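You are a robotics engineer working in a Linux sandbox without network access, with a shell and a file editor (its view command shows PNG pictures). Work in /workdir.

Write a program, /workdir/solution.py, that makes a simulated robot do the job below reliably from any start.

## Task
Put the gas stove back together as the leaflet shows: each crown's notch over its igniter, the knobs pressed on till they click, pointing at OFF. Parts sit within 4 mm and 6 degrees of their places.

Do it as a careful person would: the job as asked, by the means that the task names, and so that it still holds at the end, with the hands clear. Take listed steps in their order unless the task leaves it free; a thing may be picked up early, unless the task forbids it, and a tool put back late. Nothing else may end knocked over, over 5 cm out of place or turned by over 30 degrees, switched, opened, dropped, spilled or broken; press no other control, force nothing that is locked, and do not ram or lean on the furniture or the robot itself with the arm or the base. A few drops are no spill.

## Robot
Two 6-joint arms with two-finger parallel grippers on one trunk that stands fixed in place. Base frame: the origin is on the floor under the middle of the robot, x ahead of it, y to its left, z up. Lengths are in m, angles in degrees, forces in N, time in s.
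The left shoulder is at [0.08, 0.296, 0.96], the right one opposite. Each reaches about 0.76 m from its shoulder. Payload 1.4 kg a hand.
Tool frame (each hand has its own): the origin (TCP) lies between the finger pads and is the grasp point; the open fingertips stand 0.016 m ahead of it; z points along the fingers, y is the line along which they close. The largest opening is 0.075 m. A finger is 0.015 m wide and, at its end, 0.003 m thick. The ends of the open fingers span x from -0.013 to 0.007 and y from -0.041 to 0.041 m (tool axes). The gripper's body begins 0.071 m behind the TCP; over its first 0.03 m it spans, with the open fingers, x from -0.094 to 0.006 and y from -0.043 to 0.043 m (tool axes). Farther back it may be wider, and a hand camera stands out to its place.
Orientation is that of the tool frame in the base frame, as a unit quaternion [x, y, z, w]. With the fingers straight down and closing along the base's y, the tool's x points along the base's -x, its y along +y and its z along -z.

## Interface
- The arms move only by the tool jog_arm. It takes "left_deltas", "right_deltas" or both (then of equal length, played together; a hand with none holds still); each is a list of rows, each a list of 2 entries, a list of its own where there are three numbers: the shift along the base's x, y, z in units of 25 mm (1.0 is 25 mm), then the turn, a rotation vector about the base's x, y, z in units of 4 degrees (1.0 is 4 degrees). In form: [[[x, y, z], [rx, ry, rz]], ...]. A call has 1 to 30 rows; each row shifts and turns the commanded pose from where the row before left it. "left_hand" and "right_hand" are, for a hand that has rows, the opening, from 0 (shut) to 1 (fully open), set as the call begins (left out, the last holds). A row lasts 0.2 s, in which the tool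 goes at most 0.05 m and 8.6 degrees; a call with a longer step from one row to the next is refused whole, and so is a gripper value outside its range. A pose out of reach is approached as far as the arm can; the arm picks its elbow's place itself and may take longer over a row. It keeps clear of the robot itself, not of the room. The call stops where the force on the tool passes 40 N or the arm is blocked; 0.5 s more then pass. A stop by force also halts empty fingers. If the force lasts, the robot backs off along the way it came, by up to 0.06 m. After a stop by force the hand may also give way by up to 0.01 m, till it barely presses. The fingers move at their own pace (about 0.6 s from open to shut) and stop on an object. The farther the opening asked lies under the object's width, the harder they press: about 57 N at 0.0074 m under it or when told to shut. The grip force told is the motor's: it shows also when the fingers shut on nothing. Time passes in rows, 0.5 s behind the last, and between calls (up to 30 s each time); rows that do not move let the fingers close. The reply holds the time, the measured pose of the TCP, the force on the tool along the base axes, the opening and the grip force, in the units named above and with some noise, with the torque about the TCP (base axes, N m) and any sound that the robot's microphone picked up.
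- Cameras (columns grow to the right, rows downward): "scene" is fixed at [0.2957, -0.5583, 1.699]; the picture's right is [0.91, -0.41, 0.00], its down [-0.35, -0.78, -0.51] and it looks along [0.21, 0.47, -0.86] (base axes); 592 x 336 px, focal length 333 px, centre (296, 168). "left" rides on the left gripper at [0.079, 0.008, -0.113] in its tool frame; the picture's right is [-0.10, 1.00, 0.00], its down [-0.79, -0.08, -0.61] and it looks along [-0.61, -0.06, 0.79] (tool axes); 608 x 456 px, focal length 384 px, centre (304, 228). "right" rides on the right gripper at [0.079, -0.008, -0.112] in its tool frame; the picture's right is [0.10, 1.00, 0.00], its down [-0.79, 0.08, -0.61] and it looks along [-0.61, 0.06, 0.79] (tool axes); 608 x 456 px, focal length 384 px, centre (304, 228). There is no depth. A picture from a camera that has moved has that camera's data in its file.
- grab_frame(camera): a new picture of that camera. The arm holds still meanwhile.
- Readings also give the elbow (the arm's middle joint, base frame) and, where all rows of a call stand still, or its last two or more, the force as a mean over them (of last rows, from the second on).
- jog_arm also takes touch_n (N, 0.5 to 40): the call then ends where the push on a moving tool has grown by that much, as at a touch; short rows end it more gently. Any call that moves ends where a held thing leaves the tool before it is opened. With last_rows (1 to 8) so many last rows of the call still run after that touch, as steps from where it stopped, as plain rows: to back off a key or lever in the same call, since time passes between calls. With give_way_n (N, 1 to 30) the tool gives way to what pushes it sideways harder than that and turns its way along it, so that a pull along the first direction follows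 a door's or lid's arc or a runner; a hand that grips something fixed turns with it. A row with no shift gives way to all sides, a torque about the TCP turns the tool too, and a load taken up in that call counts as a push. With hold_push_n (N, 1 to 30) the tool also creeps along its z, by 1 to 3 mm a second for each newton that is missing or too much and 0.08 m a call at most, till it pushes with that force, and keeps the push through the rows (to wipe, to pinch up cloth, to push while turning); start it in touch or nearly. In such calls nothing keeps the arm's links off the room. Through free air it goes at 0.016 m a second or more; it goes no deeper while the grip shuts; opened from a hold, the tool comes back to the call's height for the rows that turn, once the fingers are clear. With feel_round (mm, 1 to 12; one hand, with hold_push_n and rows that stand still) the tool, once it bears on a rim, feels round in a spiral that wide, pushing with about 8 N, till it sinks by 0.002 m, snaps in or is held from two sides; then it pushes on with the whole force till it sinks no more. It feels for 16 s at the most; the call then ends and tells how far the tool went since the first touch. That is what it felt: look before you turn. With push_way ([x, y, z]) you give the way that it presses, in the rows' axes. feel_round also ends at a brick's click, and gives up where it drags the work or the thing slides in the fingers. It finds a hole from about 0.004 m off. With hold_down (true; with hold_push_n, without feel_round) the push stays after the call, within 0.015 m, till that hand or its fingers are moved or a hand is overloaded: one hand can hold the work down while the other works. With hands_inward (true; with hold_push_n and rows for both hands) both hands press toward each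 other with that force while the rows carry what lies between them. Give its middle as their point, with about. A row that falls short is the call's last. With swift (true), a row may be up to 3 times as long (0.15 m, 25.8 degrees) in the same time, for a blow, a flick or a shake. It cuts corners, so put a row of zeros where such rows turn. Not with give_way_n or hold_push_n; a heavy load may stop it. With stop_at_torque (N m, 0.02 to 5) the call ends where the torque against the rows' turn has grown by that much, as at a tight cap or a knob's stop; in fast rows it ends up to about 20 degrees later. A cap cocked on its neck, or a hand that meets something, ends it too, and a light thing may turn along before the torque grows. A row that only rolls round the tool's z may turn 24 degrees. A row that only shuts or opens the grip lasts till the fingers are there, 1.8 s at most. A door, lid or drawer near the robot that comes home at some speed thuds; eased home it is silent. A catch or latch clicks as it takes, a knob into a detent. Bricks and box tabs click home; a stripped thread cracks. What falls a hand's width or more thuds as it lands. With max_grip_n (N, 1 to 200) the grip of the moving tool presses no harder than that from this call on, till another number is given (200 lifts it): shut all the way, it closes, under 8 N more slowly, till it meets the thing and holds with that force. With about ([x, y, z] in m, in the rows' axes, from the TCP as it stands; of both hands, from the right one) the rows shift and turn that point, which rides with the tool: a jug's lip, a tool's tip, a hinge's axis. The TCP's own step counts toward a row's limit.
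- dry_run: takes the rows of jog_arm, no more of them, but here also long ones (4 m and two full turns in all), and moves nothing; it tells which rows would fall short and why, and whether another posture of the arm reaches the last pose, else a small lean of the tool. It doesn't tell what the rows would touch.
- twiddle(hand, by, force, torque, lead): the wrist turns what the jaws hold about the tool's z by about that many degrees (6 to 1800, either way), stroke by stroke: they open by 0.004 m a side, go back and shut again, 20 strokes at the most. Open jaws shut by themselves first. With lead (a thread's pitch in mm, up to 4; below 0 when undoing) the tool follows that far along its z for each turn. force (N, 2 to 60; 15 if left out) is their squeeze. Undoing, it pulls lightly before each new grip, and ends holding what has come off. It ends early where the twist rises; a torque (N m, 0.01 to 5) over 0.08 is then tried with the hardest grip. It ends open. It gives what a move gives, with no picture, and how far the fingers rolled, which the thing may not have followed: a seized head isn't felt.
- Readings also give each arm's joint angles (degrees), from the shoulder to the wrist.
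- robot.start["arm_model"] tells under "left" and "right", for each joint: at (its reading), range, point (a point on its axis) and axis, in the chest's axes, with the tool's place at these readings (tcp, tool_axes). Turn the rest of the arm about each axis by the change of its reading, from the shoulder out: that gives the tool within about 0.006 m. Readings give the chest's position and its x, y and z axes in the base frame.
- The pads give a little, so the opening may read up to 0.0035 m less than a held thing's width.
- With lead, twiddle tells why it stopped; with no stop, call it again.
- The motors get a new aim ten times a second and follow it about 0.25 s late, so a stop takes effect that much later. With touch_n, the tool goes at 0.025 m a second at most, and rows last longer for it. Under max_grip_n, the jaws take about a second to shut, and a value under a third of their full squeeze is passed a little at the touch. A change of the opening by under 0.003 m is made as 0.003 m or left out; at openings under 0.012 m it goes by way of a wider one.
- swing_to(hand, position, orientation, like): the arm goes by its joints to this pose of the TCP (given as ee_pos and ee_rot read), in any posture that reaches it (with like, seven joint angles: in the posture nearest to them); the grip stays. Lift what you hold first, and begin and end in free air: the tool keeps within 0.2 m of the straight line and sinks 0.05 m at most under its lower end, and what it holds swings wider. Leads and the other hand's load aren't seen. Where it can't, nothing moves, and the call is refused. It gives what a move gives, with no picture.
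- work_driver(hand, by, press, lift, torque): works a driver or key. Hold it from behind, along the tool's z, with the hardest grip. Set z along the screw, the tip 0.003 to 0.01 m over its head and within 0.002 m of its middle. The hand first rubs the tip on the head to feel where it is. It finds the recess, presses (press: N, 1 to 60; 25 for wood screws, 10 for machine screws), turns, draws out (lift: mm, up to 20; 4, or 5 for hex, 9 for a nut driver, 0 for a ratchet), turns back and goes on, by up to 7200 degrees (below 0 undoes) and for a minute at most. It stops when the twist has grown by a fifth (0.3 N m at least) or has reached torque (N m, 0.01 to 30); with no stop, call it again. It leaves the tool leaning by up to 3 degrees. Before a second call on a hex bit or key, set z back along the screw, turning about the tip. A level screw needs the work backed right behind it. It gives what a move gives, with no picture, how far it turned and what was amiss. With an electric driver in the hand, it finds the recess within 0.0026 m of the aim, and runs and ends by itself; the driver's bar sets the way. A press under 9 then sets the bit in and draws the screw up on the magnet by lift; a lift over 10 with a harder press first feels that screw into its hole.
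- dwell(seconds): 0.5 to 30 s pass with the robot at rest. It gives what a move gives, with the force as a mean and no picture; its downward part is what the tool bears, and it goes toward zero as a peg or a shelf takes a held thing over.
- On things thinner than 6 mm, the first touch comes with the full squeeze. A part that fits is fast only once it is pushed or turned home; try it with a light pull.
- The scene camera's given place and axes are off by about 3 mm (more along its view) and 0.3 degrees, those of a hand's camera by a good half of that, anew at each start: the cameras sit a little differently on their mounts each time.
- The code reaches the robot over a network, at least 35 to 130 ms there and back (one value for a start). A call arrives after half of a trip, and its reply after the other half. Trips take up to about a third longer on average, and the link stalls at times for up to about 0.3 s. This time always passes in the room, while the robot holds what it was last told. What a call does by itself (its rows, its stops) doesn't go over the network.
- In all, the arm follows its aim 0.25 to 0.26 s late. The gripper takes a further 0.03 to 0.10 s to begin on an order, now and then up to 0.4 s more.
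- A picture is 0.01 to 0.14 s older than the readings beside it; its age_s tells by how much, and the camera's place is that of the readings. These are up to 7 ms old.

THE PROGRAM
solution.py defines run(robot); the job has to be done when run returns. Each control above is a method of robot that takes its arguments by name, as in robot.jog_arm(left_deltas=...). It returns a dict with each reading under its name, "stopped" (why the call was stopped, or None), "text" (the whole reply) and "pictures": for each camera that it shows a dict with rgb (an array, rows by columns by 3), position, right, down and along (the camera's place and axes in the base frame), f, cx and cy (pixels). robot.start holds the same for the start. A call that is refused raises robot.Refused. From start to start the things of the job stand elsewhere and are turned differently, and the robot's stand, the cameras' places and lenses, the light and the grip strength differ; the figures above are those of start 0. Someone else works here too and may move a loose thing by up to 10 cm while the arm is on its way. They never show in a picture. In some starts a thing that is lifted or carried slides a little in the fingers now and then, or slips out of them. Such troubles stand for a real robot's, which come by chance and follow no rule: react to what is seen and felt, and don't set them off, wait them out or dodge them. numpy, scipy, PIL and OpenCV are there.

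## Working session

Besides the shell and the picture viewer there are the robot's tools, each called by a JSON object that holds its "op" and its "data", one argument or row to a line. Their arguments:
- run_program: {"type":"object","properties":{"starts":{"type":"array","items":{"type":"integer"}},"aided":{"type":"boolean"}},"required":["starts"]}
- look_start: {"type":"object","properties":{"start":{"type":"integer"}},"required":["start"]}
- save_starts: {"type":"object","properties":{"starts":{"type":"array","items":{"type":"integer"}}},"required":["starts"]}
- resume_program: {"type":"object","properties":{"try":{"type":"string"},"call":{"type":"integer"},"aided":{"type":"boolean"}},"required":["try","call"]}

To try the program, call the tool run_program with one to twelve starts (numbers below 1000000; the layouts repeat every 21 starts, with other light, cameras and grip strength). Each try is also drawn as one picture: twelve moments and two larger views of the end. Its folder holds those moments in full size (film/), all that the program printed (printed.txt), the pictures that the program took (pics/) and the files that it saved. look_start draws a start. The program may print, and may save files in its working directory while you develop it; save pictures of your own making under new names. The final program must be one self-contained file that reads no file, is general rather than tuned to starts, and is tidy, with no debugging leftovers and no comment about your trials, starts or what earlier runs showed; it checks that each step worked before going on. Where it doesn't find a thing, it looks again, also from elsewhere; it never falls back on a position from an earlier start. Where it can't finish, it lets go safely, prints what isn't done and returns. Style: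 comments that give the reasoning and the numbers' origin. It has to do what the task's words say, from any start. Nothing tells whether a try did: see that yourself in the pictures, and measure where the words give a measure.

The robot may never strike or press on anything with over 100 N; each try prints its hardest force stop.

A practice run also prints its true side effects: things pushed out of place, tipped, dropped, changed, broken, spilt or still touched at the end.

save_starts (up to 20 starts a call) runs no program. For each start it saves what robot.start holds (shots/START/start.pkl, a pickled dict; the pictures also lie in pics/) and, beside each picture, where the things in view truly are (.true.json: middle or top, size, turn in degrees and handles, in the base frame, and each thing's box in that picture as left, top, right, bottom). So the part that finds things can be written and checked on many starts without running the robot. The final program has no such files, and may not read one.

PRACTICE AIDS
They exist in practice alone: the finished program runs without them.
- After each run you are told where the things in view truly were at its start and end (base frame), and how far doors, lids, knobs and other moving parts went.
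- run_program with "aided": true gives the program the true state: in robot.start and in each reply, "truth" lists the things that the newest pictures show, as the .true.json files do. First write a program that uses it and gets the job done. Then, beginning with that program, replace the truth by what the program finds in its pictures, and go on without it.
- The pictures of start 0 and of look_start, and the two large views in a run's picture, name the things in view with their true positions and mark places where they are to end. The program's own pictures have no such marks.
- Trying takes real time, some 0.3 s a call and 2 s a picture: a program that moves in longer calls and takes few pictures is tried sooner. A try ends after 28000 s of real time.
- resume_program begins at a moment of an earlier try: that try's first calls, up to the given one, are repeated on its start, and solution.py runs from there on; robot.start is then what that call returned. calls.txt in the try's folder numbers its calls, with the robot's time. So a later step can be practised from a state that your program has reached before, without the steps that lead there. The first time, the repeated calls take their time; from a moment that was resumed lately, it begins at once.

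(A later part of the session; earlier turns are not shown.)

```bash
cd /workdir; ls; ls dev src; wc -l src/*.py; ls runs | tail -20
```

```text
dev
pics
runs
shots
solution.py
src
start0
dev:
G.pkl
ba0.py
body.py
build.py
crop.py
fing.py
fits.pkl
kin.py
lay.png
lay.py
lib.py
m1.py
m2.py
moves.pkl
ov.py
ov.txt
ov0.png
ov18.png
ov2.py
ov9.png
p1.py
p1a.txt
p1b.txt
p1c.txt
p2.py
p3.py
rect.npy
s.png
s2.png
sCap.png
sCrown.png
sKnob.png
sSupport.png
sh2.py
sheet.py
show.py
src_017
src_before_recovery
steps.py
stiff.py
sub.py
sum.py
t1.py
t2.py
t3.py
t4.py
t5.py
t6.py
t7.py
tail.py
trace.py
u1.py
u10.py
u11.py
u12.py
u13.py
u14.py
u15.py
u16.py
u17.py
u18.py
u19.py
u19b.py
u2.py
u20.py
u3.py
u4.py
u5.py
u6.py
u7.py
u8.py
u9.py
v0.py
v1.py
v2.py
w1.py
w2.py
w3.py
w4.py
w5.py
w6.py
w7.py
w8.py
w9.py
x1.py
x1d.py
x2.py
x3.py
x4.py
xlib.py
z1.py
z2.py
z3.py

src:
a_head.py
b_shapes.py
c_vision.py
d_arm.py
e_world.py
f_plan.py
g_job.py
   92 src/a_head.py
  290 src/b_shapes.py
  289 src/c_vision.py
  216 src/d_arm.py
   50 src/e_world.py
  163 src/f_plan.py
  458 src/g_job.py
 1558 total
015_start7
016_start0
016_start10
016_start6
016_start7
017_start0
017_start10
017_start3
017_start8
018_start13
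018_start15
018_start16
018_start19
018_start20
019_start15
019_start22
019_start23
019_start25
019_start26
019_start29
```

```bash
cd /workdir; cat src/a_head.py src/b_shapes.py src/c_vision.py
```

```text
"""Puts a three-burner gas stove together: crowns, caps, pan supports, knobs."""
from collections import namedtuple

import cv2
import numpy as np
from numpy.linalg import inv, norm
from scipy.ndimage import gaussian_filter1d
from scipy.optimize import least_squares
from scipy.spatial.transform import Rotation

MM = 0.001
X, Y, Z = 0, 1, 2


class GiveUp(Exception):
    """A step that cannot be done; the text says which."""


class Upset(Exception):
    """A move that went otherwise than planned, after which the step is begun anew."""


# ---------------------------------------------------------------- poses (4 x 4)

def shift(x=0.0, y=0.0, z=0.0):
    """A pure shift; arrays give a stack of poses."""
    t = np.stack(np.broadcast_arrays(x, y, z), -1)
    T = np.tile(np.eye(4), t.shape[:-1] + (1, 1))
    T[..., :3, 3] = t
    return T


def turn(axis, degrees):
    """A pure turn about X, Y or Z; an array gives a stack of poses."""
    a = np.radians(degrees)
    T = np.tile(np.eye(4), np.shape(a) + (1, 1))
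    i, j = (axis + 1) % 3, (axis + 2) % 3
    T[..., i, i] = T[..., j, j] = np.cos(a)
    T[..., j, i], T[..., i, j] = np.sin(a), -np.sin(a)
    return T


def pose(rotation, position):
    T = np.eye(4)
    T[:3, :3], T[:3, 3] = rotation.as_matrix(), position
    return T


def from_twist(v):
    """The pose of a shift (m) and a rotation vector (rad)."""
    return pose(Rotation.from_rotvec(v[3:]), v[:3])


def to_twist(T):
    return np.concatenate([T[..., :3, 3], Rotation.from_matrix(T[..., :3, :3]).as_rotvec()], -1)


def adjoint(T):
    """Carries a twist from the axes of T into the axes that T is given in."""
    R = T[:3, :3]
    return np.block([[R, np.cross(T[:3, 3], R.T).T], [np.zeros((3, 3)), R]])


def spread(mm, degrees):
    """Standard deviations of a twist, from mm and degrees (one figure or three each)."""
    return np.r_[np.ones(3) * mm * MM, np.radians(np.ones(3) * degrees)]


def apply(T, points):
    return np.asarray(points) @ T[:3, :3].T + T[:3, 3]


def unit(v):
    return v / (norm(v, axis=-1, keepdims=True) + 1e-12)


def wrap(degrees, period=360):
    return (degrees + period / 2) % period - period / 2


def yaw_of(T):
    return np.degrees(np.arctan2(T[1, 0] - T[0, 1], T[0, 0] + T[1, 1]))


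def tilt_of(T):
    return np.degrees(np.arccos(np.clip(T[2, 2], -1, 1)))


def level(x, y, z, yaw):
    return shift(x, y, z) @ turn(Z, yaw)


# ---------------------------------------------------------------- shapes
#
# A solid is a box (x0, x1, y0, y1, z0, z1) or an upright cylinder (x, y, r, z0, z1).
# An edge sample is a row: point (3), tangent (3), contrast. Contrast +1 says that it is
# brighter to the right of the tangent as the camera sees it, -1 darker, 0 just different.

def solids(*in_mm):
    return [np.array(s, float) * MM for s in in_mm]


def corners(s):
    """Points whose hull is the solid."""
    if len(s) == 5:
        return np.vstack([ring(*s[:3], z, 16, 0)[:, :3] for z in s[3:]])
    return np.array([(x, y, z) for x in s[:2] for y in s[2:4] for z in s[4:]])


def line(a, b, count, contrast, trim=0.1):
    a, b = np.array(a, float), np.array(b, float)
    along = np.linspace(trim, 1 - trim, count + 2)[1:-1, None]
    return np.c_[a + (b - a) * along, np.tile(unit(b - a), (count, 1)), np.full(count, contrast)]


def ring(x, y, r, z, count, contrast):
    a = (np.arange(count) + 0.5) * 2 * np.pi / count
    c, s = np.cos(a), np.sin(a)
    return np.c_[x + r * c, y + r * s, np.full(count, z), -s, c, 0 * a, np.full(count, contrast)]


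def rectangle(x0, x1, y0, y1):
    """Its sides as pairs of corners, anticlockwise."""
    points = np.array([(x0, y0), (x1, y0), (x1, y1), (x0, y1)])
    return list(zip(points, np.roll(points, -1, 0)))


def rightward(edges, eye):
    """Unit vectors square to the line of sight, to the right of each tangent."""
    return unit(np.cross(edges[:, :3] - eye, edges[:, 3:6]))


def hidden(points, eye, bodies, margin=0.0):
    """Which of the points have one of the solids between them and the eye."""
    ray = eye - points
    ray = np.where(np.abs(ray) < 1e-9, 1e-9, ray)
    result = np.zeros(len(points), bool)
    for s in bodies:
        if len(s) == 5:
            off = points[:, :2] - s[:2]
            a, b = (ray[:, :2] ** 2).sum(1), (off * ray[:, :2]).sum(1)
            half = np.sqrt(np.maximum(b * b - a * ((off ** 2).sum(1) - (s[2] + margin) ** 2), 0))
            first = np.c_[(-b - half) / a, (s[3] - margin - points[:, 2]) / ray[:, 2]]
            last = np.c_[(-b + half) / a, (s[4] + margin - points[:, 2]) / ray[:, 2]]
        else:
            first, last = (s[0::2] - margin - points) / ray, (s[1::2] + margin - points) / ray
        enter, leave = np.minimum(first, last).max(1), np.maximum(first, last).min(1)
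        result |= np.minimum(leave, 1) > np.maximum(enter, 0) + 1e-6
    return result


def contour(s, eye, step):
    """The outline of one solid as seen from the eye, with the outside to the right."""
    if len(s) == 5:
        x, y, r, z0, z1 = s
        rim = ring(x, y, r, z1, max(12, int(2 * np.pi * r / step)), 1)
        near = ((eye[:2] - rim[:, :2]) * (rim[:, :2] - s[:2])).sum(1) > 0
        rim[:, 2] = np.where(near, z0 if eye[2] > z0 else z1, z1 if eye[2] > z1 else z0)
        pieces, middle = [rim], np.array([x, y, (z0 + z1) / 2])
        toward = eye[:2] - s[:2]
        if norm(toward) > 1.2 * r:
            for side in (1, -1):
                a = np.arctan2(toward[1], toward[0]) + side * np.arccos(r / norm(toward))
                foot = s[:2] + r * np.array([np.cos(a), np.sin(a)])
                pieces.append(line((*foot, z0), (*foot, z1), int(1.5 * (z1 - z0) / step), 1))
    else:
        limits = s.reshape(3, 2)
        pieces, middle = [], limits.mean(1)
        facing = np.c_[eye < limits[:, 0], eye > limits[:, 1]]
        for k, m, n in np.ndindex(3, 2, 2):
            i, j = (k + 1) % 3, (k + 2) % 3
            if facing[i, m] != facing[j, n]:
                ends = np.empty((2, 3))
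                ends[:, k], ends[:, i], ends[:, j] = limits[k], limits[i, m], limits[j, n]
                pieces.append(line(*ends, max(1, int(np.ptp(limits[k]) / step)), 1, 0.03))
    edges = np.vstack(pieces)
    edges[((edges[:, :3] - middle) * rightward(edges, eye)).sum(1) < 0, 3:6] *= -1
    return edges


def silhouette(bodies, eye, step, rounding=0.0, contrast=1):
    """The outline of the solids together, their edges rounded by that radius."""
    cores = [s + rounding * np.array((0, 0, -1, 1, -1) if len(s) == 5 else (1, -1) * 3) for s in bodies]
    edges = np.vstack([contour(s, eye, step) for s in cores])
    out = rightward(edges, eye)
    edges[:, :3] += rounding * out
    edges[:, 6] = contrast
    # Keep a sample only where the background shows 1.5 mm beside it.
    return edges[~hidden(2 * (edges[:, :3] + 1.5 * MM * out) - eye, eye, bodies)]


# The parts' sizes are measured from close-ups. Every origin lies under the part's middle.
#   bodies    the solids it is made of
#   rims      circles (radius, height) that give it away in a picture
#   mark      points on its top that show which way it is turned, and points on both sides of them
#   period    the turn after which it looks the same (the planner's step, if it is round)
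#   seat      y and z of its origin on the stove, entry: how far above that it can first touch
#   ways      headings of the hand (about the part's z, from its x) from which it can be gripped
#   tip       where the fingertips go: how far short of its middle, and how high
#   width     what lies between the fingers then
#   weight    in newtons, from how far it makes the arm sag
#   aslant    the tilt at which it may lie after a fall

class Crown:
    """A brass disc on a stub that goes into the burner's cup; its notch lies toward -y."""
    period, height = 360, 22 * MM
    stub, under, bore, chamfer, notch, notch_depth = 9 * MM, 12.1 * MM, 10.7 * MM, 1.0 * MM, 4.1 * MM, 7.3 * MM
    seat, entry, tip = (35 * MM, -3.2 * MM), 12 * MM, (0, 7 * MM)
    # Not with a pad on the notch.
    ways = [way for way in range(0, 360, 10) if abs(wrap(way, 180)) > 25]

    def __init__(self, size, diameter):
        self.name, self.radius, self.width = size + " crown", diameter / 2 * MM, diameter * MM
        self.weight = 2.1 * (diameter / 58) ** 2
        self.aslant = np.degrees(np.arctan2(self.under, self.radius - self.stub))  # on its stub and its rim
        self.rims = [(self.radius, self.height), (self.bore, self.height)]
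        self.mark = np.array([[(x + dx, depth * MM - self.radius - x * x / self.width, self.height)
                               for dx in (-MM, MM) for depth in (2.5, 4, 5.5)] for x in (0, -7 * MM, 7 * MM)])

    @property
    def bodies(self):
        return [np.array((0, 0, self.radius, self.under, self.height)), np.array((0, 0, self.stub, 0, self.under))]

    def edges(self, eye):
        r, top, w, c = self.radius, self.height, self.notch, self.chamfer
        # Brass may be brighter or darker than what lies behind it, so any contrast will do.
        rim = ring(0, 0, r, top, 48, 0)
        rim = rim[((eye[:2] - rim[:, :2]) * rim[:, :2]).sum(1) > 0]
        outer = np.vstack([silhouette(self.bodies, eye, 3 * MM, contrast=0), rim])
        outer = outer[(np.abs(outer[:, X]) > w + MM) | (outer[:, Y] > 0) | (outer[:, Z] < self.under - MM)]
        # The dark of the bore ends at the chamfer's foot, or at its brim where that hides the foot.
        foot, brim = ring(0, 0, self.bore, top - c, 20, 1), ring(0, 0, self.bore + c, top, 20, 1)
        sight = eye - foot[:, :3]
        covered = norm(foot[:, :2] + sight[:, :2] * c / sight[:, Z:], axis=1) > self.bore + c
        mouth, back = -np.sqrt(r * r - w * w), self.notch_depth - r
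        notch = [line((-w, back, top), (w, back, top), 3, 0)] + [line((x, mouth, top), (x, back, top), 3, 0) for x in (-w, w)]
        notch += [line((x, mouth, top), (x, mouth, self.under), 4, 0) for x in (-w, w) if eye[Y] < -0.6 * norm(eye)]
        return np.vstack([outer, np.where(covered[:, None], brim, foot)] + notch)


class Cap:
    """A glossy black disc, rounded above, on a stub that goes into the crown's bore."""
    period, height, mark, aslant = 10, 12 * MM, None, 18
    stub, under, rounding = 8.5 * MM, 5.8 * MM, 1.7 * MM
    seat, entry, tip = (35 * MM, 13 * MM), 6 * MM, (0, 6.3 * MM)
    ways = list(range(0, 360, 10))

    def __init__(self, size, diameter):
        self.name, self.radius, self.width = size + " cap", diameter / 2 * MM, diameter * MM
        self.weight = 1.5 * (diameter / 57) ** 2
        self.rims = [(self.radius, 10 * MM)]

    @property
    def bodies(self):
        return [np.array((0, 0, self.radius, self.under, self.height)), np.array((0, 0, self.stub, 0, self.under))]

    def edges(self, eye):
        # Glare can make its top the brighter side of an edge.
        lower = silhouette(self.bodies, eye, 3 * MM)
        upper = silhouette(self.bodies[:1], eye, 3 * MM, self.rounding, contrast=0)
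        return np.vstack([lower[lower[:, Z] < 9.5 * MM], upper[upper[:, Z] > 9.5 * MM]])


class Support:
    """A square frame that lies in the burner's well, with four posts and four prongs."""
    name, period, radius, height, mark, rims = "pan support", 90, 79 * MM, 43.3 * MM, None, None
    outer, inner, frame, bar, under, reach = 55.8 * MM, 50.4 * MM, 8.3 * MM, 2.9 * MM, 33.1 * MM, 18.2 * MM
    seat, entry, tip, width = (35 * MM, -4.9 * MM), 4.9 * MM, (30 * MM, 33 * MM), 6 * MM
    weight, aslant = 2.6, 14
    ways = [0, 90, 180, 270]  # by the nearest prong

    @property
    def bodies(self):
        a, b, w = self.inner, self.outer, self.bar
        one = [(-b, b, a, b, 0, self.frame), (-w, w, a, b, 0, self.height), (-w, w, self.reach, b, self.under, self.height)]
        two = one + [(x0, x1, -y1, -y0, z0, z1) for x0, x1, y0, y1, z0, z1 in one]
        return list(np.array(two + [(y0, y1, x0, x1, z0, z1) for x0, x1, y0, y1, z0, z1 in two]))

    def edges(self, eye):
        return silhouette(self.bodies, eye, 7 * MM)


class Knob:
    """A black skirt with a ridge; the white pointer on the ridge lies toward +y."""
    name, period, radius, height = "knob", 360, 18 * MM, 22 * MM
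    skirt, half, length, rounding = 6 * MM, 6.2 * MM, 16.3 * MM, 1.8 * MM
    pointer, pointer_from, pointer_to, pointer_z = 1.45 * MM, 0.6 * MM, 14.3 * MM, 22.4 * MM
    rims = [(radius, 3 * MM)]
    mark = np.array([[(x, y, 22) for y in (4, 6, 8, 10, 12)] for x in (0, -3.6, 3.6)]) * MM
    seat, entry, tip, width = (-75.7 * MM, 3.3 * MM), 10.7 * MM, (0, 9.5 * MM), 12.5 * MM
    weight, aslant = 0.2, 22
    ways = [90, 270]  # by the ridge

    @property
    def bodies(self):
        return [np.array((0, 0, self.radius, 0, self.skirt)),
                np.array((-self.half, self.half, -self.length, self.length, self.skirt, self.height))]

    def edges(self, eye):
        skirt, ridge = self.bodies
        pointer = [line((*a, self.pointer_z), (*b, self.pointer_z), 1 + int(norm(b - a) / (2.5 * MM)), -1)
                   for a, b in rectangle(-self.pointer, self.pointer, self.pointer_from, self.pointer_to)]
        lower, upper = contour(skirt, eye, 2.5 * MM), silhouette([ridge], eye, 2.5 * MM, self.rounding)
        rim = ring(0, 0, self.radius, self.skirt, 32, 0)
        rim = rim[((eye[:2] - rim[:, :2]) * rim[:, :2]).sum(1) > 0.3 * self.radius * norm(eye[:2])]
        outline = np.vstack([lower[~hidden(lower[:, :3], eye, [ridge], MM)], rim,
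                             upper[~hidden(2 * upper[:, :3] - eye, eye, [skirt], MM)]])
        outline[outline[:, Z] > self.skirt / 2, 6] = 0  # glossy like the caps
        return np.vstack([outline] + pointer)


# The leaflet puts the burners large, small, medium from the left.
CROWNS = [Crown("large", 58), Crown("small", 44), Crown("medium", 51)]
CAPS = [Cap("large", 57.3), Cap("small", 43.3), Cap("medium", 50.3)]
SUPPORT, KNOB = Support(), Knob()
KINDS = CROWNS + CAPS + [SUPPORT, KNOB]


class Stove:
    """The bare stove; the origin is in the middle of its deck, x to the right, y to the back."""
    columns = np.array([-135, 0, 135]) * MM
    burner_y, spindle_y = 35 * MM, -75.7 * MM
    well, well_depth = 57.75 * MM, 4.9 * MM
    half_width, half_depth, skirt, height = 209.8 * MM, 110 * MM, 48.7 * MM, 57 * MM
    body = solids((-210, 210, -110, 111, -57, 0))
    cups = solids(*[(x, 35, 14.2, -4.9, 8.7) for x in columns / MM])
    igniters = solids(*[(x, 35 - ahead, 2, -4.9, 16) for x, ahead in zip(columns / MM, (25.7, 19.3, 22.2))])
    collars = solids(*[(x, -75.7, 8.7, 0, 3.25) for x in columns / MM])
    spindles = solids(*[(x, -75.7, 3.2, 3.25, 14) for x in columns / MM])
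    # OFF, MAX and MIN round each spindle: middle of the ink (x, y, z) and half size of a window.
    words = np.array([(x + dx, -75.7 + dy, 0.7, a, b) for x in columns / MM for dx, dy, a, b in
                      ((-0.9, 32.45, 14, 7), (-33.85, 0, 11, 6), (-0.4, -25.9, 10, 6))]) * MM

    def brims(self, column, eye):
        """The strips of deck that hide, from this eye, the foot of what lies in a well."""
< truncated lines 336-411 >
...mask()

    @property
    def camera(self):
        return self.arm.true(self.reading) @ self.arm.mount

    def unmask(self, fingers_too=False):
        """Leaves only the picture's border and the hand masked."""
        self.mask = np.pad(np.zeros(np.array(self.gray.shape) - 6, np.uint8), 3, constant_values=1)
        self.mask[-50:] = 1  # the gripper's body
        if not fingers_too:
            hand, near = inv(self.arm.mount), np.sign(self.arm.mount[Y, 3])
            for outline, side in ((FINGER, 1), (FINGER, -1), (RACK, near)):
                self.cover(apply(hand, (outline + [0, self.gap / 2, 0]) * [1, side, 1]), 4, convex=False)

    def project(self, points):
        return self.focal * points[..., :2] / np.maximum(points[..., 2:], MM) + self.centre

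    def clear(self, pixels):
        at = np.clip(pixels.round(), 0, np.array(self.mask.shape[::-1]) - 1).astype(int)
        return self.mask[at[..., 1], at[..., 0]] == 0

    def cover(self, points, margin, convex=True):
        """Masks the polygon of these points (camera axes) and a margin in pixels."""
        if points[:, Z].min() > 10 * MM:
            polygon = self.project(points).round().astype(np.int32)
            polygon = cv2.convexHull(polygon) if convex else polygon
            cv2.fillPoly(self.mask, [polygon], 1)
            cv2.polylines(self.mask, [polygon], True, 1, 2 * margin)

    def cover_solids(self, bodies, T, margin=5):
        """Masks solids whose pose in the camera's axes is T."""
        for s in bodies:
            self.cover(apply(T, corners(s)), margin)

    def cover_parts(self, parts, margin=5):
        for part in parts:
            self.cover_solids(part.kind.bodies, inv(self.camera) @ part.T, margin)

    def trace(self, T, edges):
        """The pixels of the edge samples of a model at pose T, and their normals."""
        points = apply(T, edges[:, :3])
        pixels = self.project(points)
        along = unit(self.project(points + 0.1 * MM * edges[:, 3:6] @ T[:3, :3].T) - pixels)
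        return pixels, np.c_[-along[:, 1], along[:, 0]]

    def seek(self, pixels, normals, contrast, reach):
        """How far along each normal the nearest strong edge lies, and its relative contrast."""
        steps = np.arange(-reach - 6, reach + 6.01, 0.5)
        spots = pixels[:, None] + normals[:, None] * steps[:, None]
        aside = (normals[:, ::-1] * [1, -1])[:, None]
        profile = sum(sample(self.rgb, spots + k * aside) for k in (-1.2, 0, 1.2)) / 3
        slope = 2 * gaussian_filter1d(profile, 1.6, axis=1, order=1)

        def rate(slope):
            # Colour is more blurred than brightness, so it counts only where the contrast is unknown.
            return np.where(contrast[:, None] == 0, norm(slope, axis=2) / np.sqrt(3), slope @ [0.2, 0.5, 0.3] * contrast[:, None])

        # Shadows, glare and wood grain are soft: only what is sharper than 3 pixels tells of an edge.
        score, soft = rate(slope), rate(gaussian_filter1d(slope, 6, axis=1))
        relative = (score - np.maximum(soft, 0)) / (gaussian_filter1d(profile.mean(2), 3, axis=1) + 25)
        peak = (score[:, 1:-1] > score[:, :-2]) & (score[:, 1:-1] >= score[:, 2:])
        peak &= (np.abs(steps[1:-1]) <= reach) & self.clear(spots[:, 1:-1])
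        merit = np.where(peak, relative[:, 1:-1] * np.exp(-0.5 * (steps[1:-1] / (0.8 * reach)) ** 2), 0)
        rows, best = np.arange(len(pixels)), merit.argmax(1) + 1
        a, b, c = (score[rows, best + k] for k in (-1, 0, 1))
        offset = steps[best] + np.clip(0.25 * (a - c) / np.minimum(a - 2 * b + c, -1e-6), -0.5, 0.5)
        return offset, np.where(merit.max(1) > 0, relative[rows, best], 0)

    def find_words(self, T):
        """The printed words that are in plain view, as (point on the stove, pixel) pairs."""
        eye = inv(T)[:3, 3]
        for word in STOVE.words[~hidden(STOVE.words[:, :3], eye, STOVE.spindles, 8 * MM)]:
            distance = norm(eye - word[:3])
            if distance > 0.28 or eye[Z] < 0.33 * distance:
                continue
            xs, ys = np.meshgrid(np.linspace(-1, 1, 57) * word[3], np.linspace(-1, 1, 29) * word[4])
            window = np.stack([xs, ys, 0 * xs], -1) + word[:3]
            pixels = self.project(apply(T, window))
            if not self.clear(pixels).all():
                continue
            patch = sample(self.gray, pixels)
            paper = cv2.morphologyEx(cv2.GaussianBlur(patch, (0, 0), 1.5), cv2.MORPH_CLOSE, np.ones((21, 21)))
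            ink = 1 - patch / (paper + 1)
            darkest = np.percentile(ink, 95)
            if darkest > 0.08:
                weight = np.clip(ink - 0.15 * darkest, 0, None)[..., None]
                yield word[:3], self.project(apply(T, (window * weight).sum((0, 1)) / weight.sum()))


class Fit:
    """A model laid on a picture's edges, starting from the pose T (camera axes).

    sigma says how far the pose may be off along and about the model's own axes. Results:
    T, info (what the picture alone tells of the pose), seen (samples in view) and share
    (the part of them that lies within a pixel of an edge).
    """
    FAINT = 0.014  # relative contrast under which a slope is grain or shading

    def __init__(self, view, model, T, sigma, reaches=(8, 4, 2.5, 2), start=None, axes=np.eye(4)):
        self.T, self.share, self.seen, self.in_view = T if start is None else start, 0.0, 0, 0.0
        stiffness = adjoint(axes).T @ np.diag(sigma ** -2.0) @ adjoint(axes)
        for reach in reaches:
            edges = model.edges(inv(self.T)[:3, 3])
            pixels, normals = view.trace(self.T, edges)
            usable = view.clear(pixels)
            if usable.sum() < 8:
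                return
            edges, pixels, normals = edges[usable], pixels[usable], normals[usable]
            offset, strength = view.seek(pixels, normals, edges[:, 6], reach)
            points, targets = edges[:, :3], pixels + normals * offset[:, None]
            trust = np.clip(strength / self.FAINT - 1, 0, 1)
            if model is STOVE and reach <= 4:
                # A word fixes a point both ways, as well as four edge samples do.
                for point, pixel in view.find_words(self.T):
                    points, targets = np.vstack([points, point, point]), np.vstack([targets, pixel, pixel])
                    normals, trust = np.vstack([normals, np.eye(2)]), np.r_[trust, 4, 4]
            for step in range(5):
                seen = apply(self.T, points)
                miss = ((targets - view.project(seen)) * normals).sum(1)
                gain = np.c_[normals, -(normals * seen[:, :2]).sum(1) / seen[:, Z]] * view.focal / seen[:, Z:]
                gain = gain @ self.T[:3, :3]
                jacobian = np.c_[gain, np.cross(points, gain)]
                weight = trust / (1 + (miss / max(0.6, 0.5 * reach * 0.7 ** step)) ** 2) ** 2
                self.info = jacobian.T @ (jacobian * weight[:, None])
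                pull = jacobian.T @ (weight * miss) + stiffness @ to_twist(inv(self.T) @ T)
                self.T = self.T @ from_twist(np.linalg.solve(self.info + stiffness, pull))
        self.points, self.targets, self.normals, self.weight = points, targets, normals, weight
        self.good = (np.abs(miss) < 1) & (trust > 0.3)
        self.share, self.seen, self.in_view = self.good.mean(), len(points), usable.mean()


class Slider:
    """Finds the small turn of the camera that best lays a model on the picture."""

    def __init__(self, view, reach):
        self.view, self.reach = view, reach
        smooth = cv2.GaussianBlur(np.log(view.gray + 25), (0, 0), 2.5)
        slopes = np.array([cv2.Sobel(smooth, -1, 1, 0), cv2.Sobel(smooth, -1, 0, 1)]) / 8 * (view.mask == 0)
        self.slopes = np.pad(slopes / (norm(slopes, axis=0) + 0.015), ((0, 0), (2 * reach,) * 2, (2 * reach,) * 2))

    def best(self, model, T, rolls=(0,)):
        view, reach = self.view, self.reach
        edges, tried = model.edges(inv(T)[:3, 3]), []
        for roll in rolls:
            rolled = turn(Z, roll) @ T
            pixels, normals = view.trace(rolled, edges)
            near = (np.abs(pixels - view.centre) < view.centre + reach - 1).all(1)
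            score = np.zeros((reach + 1, reach + 1), np.float32)
            for (u, v), n, contrast in zip((pixels[near] + reach).round().astype(int), np.float32(normals[near]), edges[near, 6]):
                patch = self.slopes[:, v:v + 2 * reach + 1:2, u:u + 2 * reach + 1:2]
                match = patch[0] * n[0] + patch[1] * n[1]
                score += (np.maximum(match, 0) if contrast > 0 else np.minimum(match, 0) if contrast else match) ** 2
            down, right = 2 * np.array(np.unravel_index(score.argmax(), score.shape)) - reach
            # Away from the picture's middle a turn shifts things some 10 % farther.
            tried.append((score.max(), from_twist(np.r_[0, 0, 0, -down, right, 0] * 0.9 / view.focal) @ rolled))
        return max(tried, key=lambda entry: entry[0])


def find_mark(view, kind, T):
    """The turn about its z at which the mark of a part at T stands out most, and by how much."""
    turns = np.arange(0, 360, 2)
    points = np.einsum("tij,knj->tkni", (T @ turn(Z, turns))[:, :3, :3], kind.mark) + T[:3, 3]
    pixels = view.project(points).reshape(len(turns), -1, 2)
    colour = np.log(sample(view.rgb, pixels) + 25).reshape(points.shape)
    score = norm(colour[:, 1:] - colour[:, :1], axis=-1).mean(2).min(1) * view.clear(pixels).all(1)
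    score = gaussian_filter1d(score, 1.5, mode="wrap")
    best = turns[score.argmax()]
    return best, score.max() - score[np.abs(wrap(turns - best)) > 30].max()


def fit_standing(view, kind, T, doubt=4):
    """Fits a part that stands upright near T (base frame, doubt in mm), whichever way it is turned."""
    sigma = spread((doubt, doubt, 2), (0.4, 0.4, 8))
    T = inv(view.camera) @ T
    scale = view.focal * MM / max(T[Z, 3], 0.05)  # pixels for a millimetre
    fit, clarity = Fit(view, kind, T, sigma, (max(4, doubt * scale), 4, 2.5)), 0
    if fit.share > 0.3:
        degrees = 0
        if kind.mark is not None:
            degrees, clarity = find_mark(view, kind, fit.T)
        start = fit.T @ turn(Z, degrees)
        fit = Fit(view, kind, T @ turn(Z, yaw_of(inv(T) @ start)), sigma, (4, 2.5, 2), start)
    fit.clarity = clarity
    return fit


def fit_fallen(view, kind, places):
    """Fits a part that has come to rest within some 5 cm of one of these places, upright or aslant."""
    points = np.vstack([corners(s) for s in kind.bodies])
    tilts = [np.eye(4)] + [turn(Z, way) @ turn(Y, kind.aslant) @ turn(Z, -way) for way in range(0, 360, 30)]
    rests = [shift(z=-apply(tilt, points)[:, Z].min()) @ tilt for tilt in tilts]
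    yaws = np.arange(0, kind.period, kind.period / 8) if kind in (SUPPORT, KNOB) else [0]
    slider, back, sigma = Slider(view, 80), inv(view.camera), spread(8, 10)
    tried = [slider.best(kind, back @ place @ rest @ turn(Z, yaw)) for place in places for rest in rests for yaw in yaws]
    tried.sort(key=lambda entry: -entry[0])
    fits = []
    for _, T in tried[:16]:
        fit, clarity = Fit(view, kind, T, sigma, (12, 8, 5, 3)), 0
        if kind.mark is not None:
            degrees, clarity = find_mark(view, kind, fit.T)
            fit.T = fit.T @ turn(Z, degrees)
        fits.append(Fit(view, kind, fit.T, sigma, (5, 3, 2.5, 2)))
        fits[-1].clarity = clarity
    return max(fits, key=lambda fit: fit.share * min(1, fit.in_view / 0.6))


class Overhead:
    """The picture redrawn from above on level planes, to search for parts standing at one height."""
    CELL, CELLS = 1.5 * MM, 480

    def __init__(self, view, floor):
        self.view, self.floor, self.camera, self.fields = view, floor, view.camera, {}
        ahead = unit(self.camera[:2, Z] + self.camera[:2, Y])
        self.origin = self.camera[:2, 3] + 0.22 * ahead - self.CELL * self.CELLS / 2

    def field(self, height):
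        """Each cell's edge as a complex number: twice its direction, of size up to 1; and where it is seen."""
        if height not in self.fields:
            xs, ys = np.meshgrid(*(self.origin[:, None] + self.CELL * np.arange(self.CELLS)))
            points = apply(inv(self.camera), np.stack([xs, ys, np.full_like(xs, self.floor + height)], -1))
            pixels = self.view.project(points)
            # Farther off than 2.2 times the camera's height the view is too flat to tell anything.
            seen = self.view.clear(pixels) & (norm(points, axis=-1) < 2.2 * (self.camera[Z, 3] - self.floor))
            smooth = cv2.GaussianBlur(np.log(sample(self.view.rgb, pixels) + 25), (0, 0), 0.8)
            slope = (cv2.Sobel(smooth, -1, 1, 0) + 1j * cv2.Sobel(smooth, -1, 0, 1)) / 8
            edge = (slope ** 2).mean(2) / ((np.abs(slope) ** 2).mean(2) + 0.03 ** 2) * seen
            self.fields[height] = edge, seen.astype(np.float32)
        return self.fields[height]

    def match(self, edges):
        """How well level edge samples fit at each cell, from -1 to 1."""
        total = weight = 0
        for height in np.unique(edges[:, Z]):
            own, (edge, seen) = edges[edges[:, Z] == height], self.field(height)
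            size = int(np.abs(own[:, :2]).max() / self.CELL) + 2
            kernel = np.zeros((2 * size + 1,) * 2, np.complex64)
            columns, rows = (own[:, :2] / self.CELL).round().astype(int).T + size
            np.add.at(kernel, (rows, columns), -(own[:, 3] + 1j * own[:, 4]) ** 2)
            correlate = lambda image, part: cv2.filter2D(np.float32(image), -1, np.float32(part), borderType=cv2.BORDER_CONSTANT)
            total = total + correlate(edge.real, kernel.real) + correlate(edge.imag, kernel.imag)
            weight = weight + correlate(seen, np.abs(kernel))
        return total / np.maximum(weight, 0.75 * len(edges))

    def candidates(self, kind, count=4):
        """Poses (base frame) at which the outline of this kind of part shows best."""
        if kind.rims:
            yaws, shapes = [0], [np.vstack([ring(0, 0, r, z, int(4000 * r), 0) for r, z in kind.rims])]
        else:
            yaws = np.arange(0, kind.period, 5)
            sides = np.vstack([line((*a, kind.frame / 2), (*b, kind.frame / 2), 50, 0, 0)
                               for half in (kind.inner - MM, kind.outer + MM) for a, b in rectangle(-half, half, -half, half)])
            shapes = [np.c_[apply(turn(Z, yaw), sides[:, :3]), apply(turn(Z, yaw), sides[:, 3:6])] for yaw in yaws]
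        scores = np.array([self.match(shape) for shape in shapes])
        best = scores.max(0)
        rows, columns = np.nonzero((best == cv2.dilate(best, np.ones((21, 21)))) & (best > 0.3))
        order = np.argsort(-best[rows, columns])[:count]
        return [level(*(self.origin + self.CELL * np.array([c, r])), self.floor, yaws[scores[:, r, c].argmax()])
                for r, c in zip(rows[order], columns[order])]
```

```bash
cd /workdir; sed -n 238,290p src/b_shapes.py; sed -n 1,32p src/c_vision.py; cat src/d_arm.py src/e_world.py
```

```text
    # OFF, MAX and MIN round each spindle: middle of the ink (x, y, z) and half size of a window.
    words = np.array([(x + dx, -75.7 + dy, 0.7, a, b) for x in columns / MM for dx, dy, a, b in
                      ((-0.9, 32.45, 14, 7), (-33.85, 0, 11, 6), (-0.4, -25.9, 10, 6))]) * MM

    def brims(self, column, eye):
        """The strips of deck that hide, from this eye, the foot of what lies in a well."""
        x, y, a, b = self.columns[column], self.burner_y, self.well, self.well + 8 * MM
        strips = [((x - b, x - a, y - b, y + b), eye[X] < x - a), ((x + a, x + b, y - b, y + b), eye[X] > x + a),
                  ((x - b, x + b, y - b, y - a), eye[Y] < y - a)]
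        return [np.array((*strip, -self.well_depth, 0)) for strip, between in strips if between]

    def edges(self, eye):
        flat = []
        for x in self.columns:
            for a, b in rectangle(x - self.well, x + self.well, self.burner_y - self.well, self.burner_y + self.well):
                # A wall that faces the eye is as white as the deck: the contrast lies at its foot.
                facing = (eye[:2] - a) @ [a[1] - b[1], b[0] - a[0]] > 0
                flat.append(line((*a, 0), (*b, 0), 10 if facing else 16, 1, 0.05))
                if facing:
                    flat.append(line((*a, -self.well_depth), (*b, -self.well_depth), 10, 1, 0.05))
        for a, b in rectangle(-self.half_width, self.half_width, -self.half_depth, self.half_depth + 0.9 * MM):
            facing = (eye[:2] - a) @ [b[1] - a[1], a[0] - b[0]] > 0
            z = -self.skirt if facing else 0
            flat.append(line((*a, z), (*b, z), int(norm(b - a) / (13 * MM)), -1, 0.03))
        flat = np.vstack(flat)
        flat = flat[~hidden(flat[:, :3], eye, self.cups, 2 * MM)]
        edges = np.vstack([flat] + [contour(s, eye, 3 * MM) for s in self.cups + self.collars])
        return edges[~hidden(edges[:, :3], eye, self.igniters + self.spindles, 1.5 * MM)]


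STOVE = Stove()


class Fingers:
    """The fingertips' outline as the hand's own camera sees it (tool axes)."""
    # Ends of the straight stretches, y counted from the pad: pad's back, pad's end, outside twice.
    STRETCHES = np.array([[(-33.7, 0, -25), (-9.8, 0, 10)], [(-4, 0, 14.3), (5, 0, 14.4)],
                          [(7, 3.1, 10), (7, 7.4, -14)], [(7, 11.75, -24), (7, 19.3, -42)]]) * MM

    def __init__(self, gap):
        self.gap = gap

    def edges(self, eye):
        out = []
        for side in (1, -1):
            place = lambda points: (points + np.array([0, self.gap / 2, 0])) * [1, side, 1]
            edges = np.vstack([line(*place(ends), int(norm(ends[1] - ends[0]) / (2.5 * MM)), 1, 0) for ends in self.STRETCHES])
            inside = place(np.array([-3, 1, -3]) * MM)
            edges[((edges[:, :3] - inside) * rightward(edges, eye)).sum(1) < 0, 3:6] *= -1
            out.append(edges)
        return np.vstack(out)


# ---------------------------------------------------------------- pictures

# What the hand hides of its own camera's picture: corners of a finger (tool axes, y from its
# pad) and of the rack that drives it.
FINGER = np.array([(7, 2.6, 14.4), (7, 7.8, -16), (7, 26.5, -59), (7, 27, -68), (-40, 25, -70),
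                   (-60, 0, -63), (-6.8, 0, 14.4), (7, 0, 14.4)]) * MM
RACK = np.array([(5, -35, -66), (5, 26, -66), (5, 26, -85), (5, -35, -85)]) * MM


def camera_pose(picture):
    axes = np.array([picture["right"], picture["down"], picture["along"]]).T
    return pose(Rotation.from_matrix(axes), picture["position"])


def sample(image, pixels):
    pixels = pixels.astype(np.float32)
    return cv2.remap(image, pixels[..., 0], pixels[..., 1], cv2.INTER_LINEAR, borderMode=cv2.BORDER_REPLICATE)


class View:
    """A hand camera's picture with a mask of what is not to be trusted in it."""

    def __init__(self, picture, arm):
        self.rgb = picture["rgb"].astype(np.float32)
        self.gray = self.rgb @ np.float32([0.2, 0.5, 0.3])
        self.focal, self.centre = picture["f"], np.array([picture["cx"], picture["cy"]]) - 0.5
        self.arm, self.gap = arm, arm.gap
        self.reading = camera_pose(picture) @ inv(arm.given_mount)
        self.unmask()

    @property
    def camera(self):
# ---------------------------------------------------------------- arms

# Link lengths and the forearm's crank (degrees), read off robot.start["arm_model"].
HIP, UPPER_ARM, FOREARM, WRIST, CRANK = 0.02, 0.264, 0.2523, 0.074, 13.8
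WRIST_TO_TCP = shift(0.0445, 0, 0.1663)
OPEN, PADS_GIVE = 75 * MM, 4 * MM
# Swivel, shoulder, elbow, pitch, side, roll: a few degrees inside what the robot will do.
LOWEST = np.array([-120, -88, 34, -83, -85, -117])
HIGHEST = np.array([120, 118, 172, 83, 85, 117])
STIFFNESS = np.array([70, 70, 70, 8.7, 8.7, 8.7])  # N m per radian, from force against command
PLAY = 7 * MM  # how far friction alone lets a command run ahead of the hand


def hand_pose(position, heading, lean):
    """Fingers down, closing square to the heading, then leaning toward the heading."""
    return shift(*position) @ turn(Z, heading) @ turn(Y, 180 - np.asarray(lean))


class Arm:
    # The gap between read and true pose: an offset for each joint (degrees), a share of its
    # travel, sag of shoulder and elbow, and a twist of the tool. These are their spreads.
    ERROR_SPREAD = np.r_[0.7, 0.7, 0.7, 3, 3, 3, [0.01] * 6, 1.5, 1.5, spread(2.5, 0.3)]

    def __init__(self, robot, name):
        self.robot, self.name = robot, name
        self.side = 1 if name == "left" else -1
        start = robot.start
        self.base = np.array(start["chest position"]) + [*start["arm_model"][name]["point"][0][:2], 0]
        self.clicks, self.load = 0, None
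        self.held = self.source = None  # the load's pose in the hand; the hand's pose when it took it
        self.note(start)
        self.given_mount = self.mount = inv(self.reading) @ camera_pose(start["pictures"][name])
        self.errors = np.zeros(len(self.ERROR_SPREAD))
        self.mount_share = 0.6

    def note(self, reply):
        self.reply = reply
        self.reading = pose(Rotation.from_quat(reply[self.name + "_ee_rot"]), reply[self.name + "_ee_pos"])
        self.gap, self.force = reply[self.name + "_finger_gap"], np.array(reply[self.name + "_force"])
        self.clicks += any(word in str(reply.get("heard")) for word in ("snap", "click"))

    def forward(self, q):
        q = np.moveaxis(q, -1, 0)
        return (shift(*self.base) @ turn(Z, q[0]) @ shift(HIP) @ turn(Y, q[1]) @ shift(z=UPPER_ARM)
                @ turn(Y, q[2] - CRANK) @ shift(z=FOREARM) @ turn(Y, q[3] + CRANK) @ shift(z=WRIST)
                @ turn(X, q[4]) @ turn(Z, q[5]) @ WRIST_TO_TCP)

    def joints(self, T):
        """Joint angles for a pose, elbow up; out of reach gives a straight elbow."""
        wrist = (T @ inv(WRIST_TO_TCP))[..., :3, 3] - self.base
        swivel = np.degrees(np.arctan2(wrist[..., Y], wrist[..., X]))
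        R = turn(Z, -swivel) @ T
        pitch = np.arctan2(R[..., 0, 2], -R[..., 2, 2])
        out = np.hypot(wrist[..., X], wrist[..., Y]) - HIP - WRIST * np.sin(pitch)
        up = wrist[..., Z] + WRIST * np.cos(pitch)
        bend = np.arccos(np.clip((out ** 2 + up ** 2 - UPPER_ARM ** 2 - FOREARM ** 2) / (2 * UPPER_ARM * FOREARM), -1, 1))
        shoulder = np.degrees(np.arctan2(out, up) - np.arctan2(FOREARM * np.sin(bend), UPPER_ARM + FOREARM * np.cos(bend)))
        elbow = np.degrees(bend) + CRANK
        return np.stack([swivel, shoulder, elbow, 180 - np.degrees(pitch) - shoulder - elbow,
                         np.degrees(np.arcsin(np.clip(-R[..., 1, 2], -1, 1))),
                         np.degrees(np.arctan2(R[..., 1, 0], R[..., 1, 1]))], -1)

    def true(self, reading, errors=None):
        """Where the hand truly is when it reads so."""
        e = self.errors if errors is None else errors
        q = self.joints(reading)
        fixed = q + e[:6] + e[6:12] * (q - [0, 45, 85, 20, 0, 0])
        lever = FOREARM * np.sin(np.radians(q[..., 1] + q[..., 2] - CRANK))
        fixed[..., 1] += e[12] * (lever + UPPER_ARM * np.sin(np.radians(q[..., 1])) - 0.4)
        fixed[..., 2] += e[13] * (lever - 0.2)
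        return self.forward(fixed) @ inv(self.forward(q)) @ reading @ from_twist(e[14:])

    def reading_for(self, T):
        """What must be read for the hand to be truly at T."""
        reading = T
        for _ in range(4):
            reading = reading @ inv(self.true(reading)) @ T
        return reading

    @property
    def pose(self):
        return self.true(self.reading)

    def slack(self, T):
        """Degrees to the nearest joint limit at the true pose T; below 0 it is out of reach."""
        q = self.joints(self.reading_for(T))
        return np.minimum(q - LOWEST, HIGHEST - q).min(-1)

    def azimuth(self, point):
        return np.degrees(np.arctan2(point[Y] - self.base[Y], point[X] - self.base[X]))

    def raised(self, T, height):
        """The pose T lifted to that height, and drawn in toward the shoulder as far as that takes."""
        inward = unit(self.base[:2] - T[:2, 3]) * np.arange(0, 0.2, 0.005)[:, None]
        tried = shift(*inward.T, max(0, height - T[Z, 3])) @ T
        return tried[np.minimum(self.slack(tried), min(2, self.slack(T))).argmax()]

    def leg(self, here, there, straight, pace=1.0):
        """Readings from one true pose to another, along a line or by the joints, easing in and out."""
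        here, there = self.reading_for(here), self.reading_for(there)
        step = to_twist(inv(here) @ there)
        first, last = self.joints(here), self.joints(there)

        def path(count):
            shares = (1 - np.cos(np.linspace(0, np.pi, count + 1))) / 2
            if straight:
                return np.array([here @ from_twist(share * step) for share in shares])
            return self.forward(first + shares[:, None] * (last - first))

        # A row may go 50 mm and 8.6 degrees; pace 1 stays a fifth under that.
        fine = path(20)
        rates = to_twist(inv(fine[:-1]) @ fine[1:])
        need = 20 * max(norm(rates[:, :3], axis=1).max() / 0.04, np.degrees(norm(rates[:, 3:], axis=1).max()) / 7)
        return path(int(np.ceil(need / pace)) + 1)

    def glide(self, here, there):
        """Readings from one to another close by, in rows of at most 12 mm or 3 degrees."""
        step = to_twist(inv(here) @ there)
        return [here @ from_twist(share * step) for share in np.linspace(0, 1, 3 + int(norm(step / spread(12, 3))))]

    def play(self, path, opening=None, rest=1, **options):
        """Shifts and turns the command as from each of these readings to the next."""
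        path = np.array(path)
        rows = np.zeros((len(path) - 1 + rest, 2, 3))
        if len(path) > 1:
            turns = Rotation.from_matrix(path[1:, :3, :3] @ path[:-1, :3, :3].transpose(0, 2, 1))
            rows[:len(turns)] = np.stack([np.diff(path[:, :3, 3], axis=0) / 0.025, turns.as_rotvec(degrees=True) / 4], 1)
        if opening is not None:
            options[self.name + "_hand"] = float(np.clip(opening / OPEN, 0, 1))
        for first in range(0, len(rows), 30):
            self.note(self.robot.jog_arm(**{self.name + "_deltas": rows[first:first + 30].tolist()}, **options))
            if self.load:
                self.load.T = self.pose @ self.held
                if self.gap < self.load.kind.width - PADS_GIVE:
                    self.load = None
                    raise Upset("slipped out")
            if self.reply["stopped"] or any("out of reach" in key for key in self.reply):
                return False
        return True

    def go(self, T, straight=True, pace=1.0, **options):
        return self.play(self.leg(self.pose, T, straight, pace), **options)

    def set_fingers(self, opening):
        return self.play([self.reading], opening, rest=4)

    def winding(self, force):
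        """The change of command that makes the soft joints exert that much more force (base axes).

        A command that merely lay lower would also push outward, by three quarters as much.
        """
        q = self.joints(self.reading)
        levers = (self.forward(q + np.degrees(1e-4) * np.eye(6)) - self.forward(q))[:, :3, 3] / 1e-4
        return self.forward(q + np.degrees(levers @ force / STIFFNESS)) @ inv(self.forward(q))

    def exert(self, force, rest=0):
        return self.play(self.glide(self.reading, self.winding(force) @ self.reading), rest=rest)

    def rise(self, height):
        return self.go(shift(z=height) @ self.pose, pace=0.3)

    def lower(self, T, force=1.0):
        """Comes down on the true pose T, or on what is in the way; returns how far above T it ends.

        The steps shrink, as friction would swallow one that goes back up, and each corrects
        sideways. Where the hand stays behind, it pushes with up to that force, then eases off.
        """
        aim = command = self.reading
        lead = polishes = 0
        for _ in range(40):
            here = self.pose
            above = here[Z, 3] - T[Z, 3]
            miss = to_twist(inv(here) @ shift(z=above) @ T)
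            # The hand gives some 5 mm for a newton.
            push = max(0, lead - PLAY) / ((self.winding((0, 0, 1)) @ here)[Z, 3] - here[Z, 3])
            aim = shift(z=self.reading[Z, 3] - aim[Z, 3]) @ aim
            if push > force:
                break
            if above > 0.7 * MM:
                step = np.clip(max(0.4 * above, 0.3 * lead), 1.2 * MM, 12 * MM)
            elif norm(miss[:3]) > 0.7 * MM and polishes < 4 and not push:
                step, polishes = 0, polishes + 1
            else:
                break
            if not push:
                aim = aim @ from_twist(0.7 * miss)  # the whole miss would swing to and fro
            previous, command = command, self.winding((0, 0, -push)) @ shift(z=-min(lead, PLAY) - step) @ aim
            if not self.play(self.glide(previous, command), rest=2):
                return self.pose[Z, 3] - T[Z, 3]
            lead += step - (here[Z, 3] - self.pose[Z, 3])
        if push:
            self.play(self.glide(command, aim), rest=2)
        return self.pose[Z, 3] - T[Z, 3]

    def press(self, newtons):
        """Pushes straight down by the robot's own force control, and stays so."""
        return self.play([self.reading], rest=20, hold_push_n=newtons, push_way=[0, 0, -1])

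    def relax(self):
        """Takes back a push, so that the hand stays put when it opens; by stages, so as never to pull."""
        self.press(1)
        for _ in range(3):
            self.exert(0.6 * self.force, rest=3)

    def look(self):
        return View(self.robot.grab_frame(camera=self.name)["pictures"][self.name], self)

    def check_mount(self, view):
        """Corrects the camera's place on the hand by where the open fingers show in its picture."""
        view.unmask(fingers_too=True)
        fit = Fit(view, Fingers(view.gap), inv(self.given_mount), spread(1.7, 0.2), (16, 10, 6, 3, 2))
        if fit.share > self.mount_share:
            self.mount, self.mount_share = inv(fit.T), fit.share
        view.unmask()


# ---------------------------------------------------------------- the stove as a calibration target

class Sighting:
    """The stove's pose in a hand's camera, and how much it says about the hand's pose."""

    def __init__(self, view, fit):
        self.arm, self.reading, self.T = view.arm, view.reading, fit.T
        carry = adjoint(self.arm.mount @ fit.T)
        # Beyond the picture's own doubt, the arm's model leaves about 0.6 mm and 0.15 degrees.
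        doubt = carry @ inv(fit.info + np.diag(spread(50, 10) ** -2)) @ carry.T + np.diag(spread(0.6, 0.15) ** 2)
        self.whiten = inv(np.linalg.cholesky(doubt))


def calibrate(arms, sightings, stove):
    """Fits the arms' errors and the level stove's pose to all sightings; returns that pose."""
    count = len(Arm.ERROR_SPREAD)
    groups = []
    for k, arm in enumerate(arms):
        own = [s for s in sightings if s.arm is arm]
        if own:
            groups.append((arm, slice(4 + k * count, 4 + (k + 1) * count), np.array([s.reading for s in own]),
                           inv(arm.mount @ np.array([s.T for s in own])), np.array([s.whiten for s in own])))

    def residuals(x):
        terms = [x[4:]]
        for arm, part, readings, hands, whiten in groups:
            miss = to_twist(inv(arm.true(readings, x[part] * Arm.ERROR_SPREAD)) @ level(*x[:4]) @ hands)
            miss = (whiten @ miss[..., None])[..., 0]
            # A sighting that is far out counts the less for it.
            terms.append((miss / (1 + (miss ** 2).sum(1, keepdims=True) / 25) ** 0.25).ravel())
        return np.concatenate(terms)

    guess = np.concatenate([stove[:3, 3], [yaw_of(stove)]] + [arm.errors / Arm.ERROR_SPREAD for arm in arms])
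    x = least_squares(residuals, guess, x_scale="jac", ftol=1e-4, max_nfev=15).x
    for arm, part, *_ in groups:
        arm.errors = x[part] * Arm.ERROR_SPREAD
    return level(*x[:4])


def search_stove(view, yaws):
    """Tries the stove at many places in front of the robot; returns the best fit or None."""
    slider, back = Slider(view, 60), inv(view.camera)
    tried = [slider.best(STOVE, back @ level(x, y, z, yaw), (-3, 3))
             for x in (0.5, 0.57, 0.64, 0.71) for y in (-0.2, -0.07, 0.06, 0.19) for z in (0.77, 0.82) for yaw in yaws]
    tried.sort(key=lambda entry: -entry[0])
    fits = [Fit(view, STOVE, T, spread(40, 8), (16, 12, 8, 5, 3, 2)) for _, T in tried[:12]]
    best = max(fits, key=lambda fit: fit.share ** 2 * fit.seen)
    return best if best.share > 0.6 and best.seen > 150 else None
```

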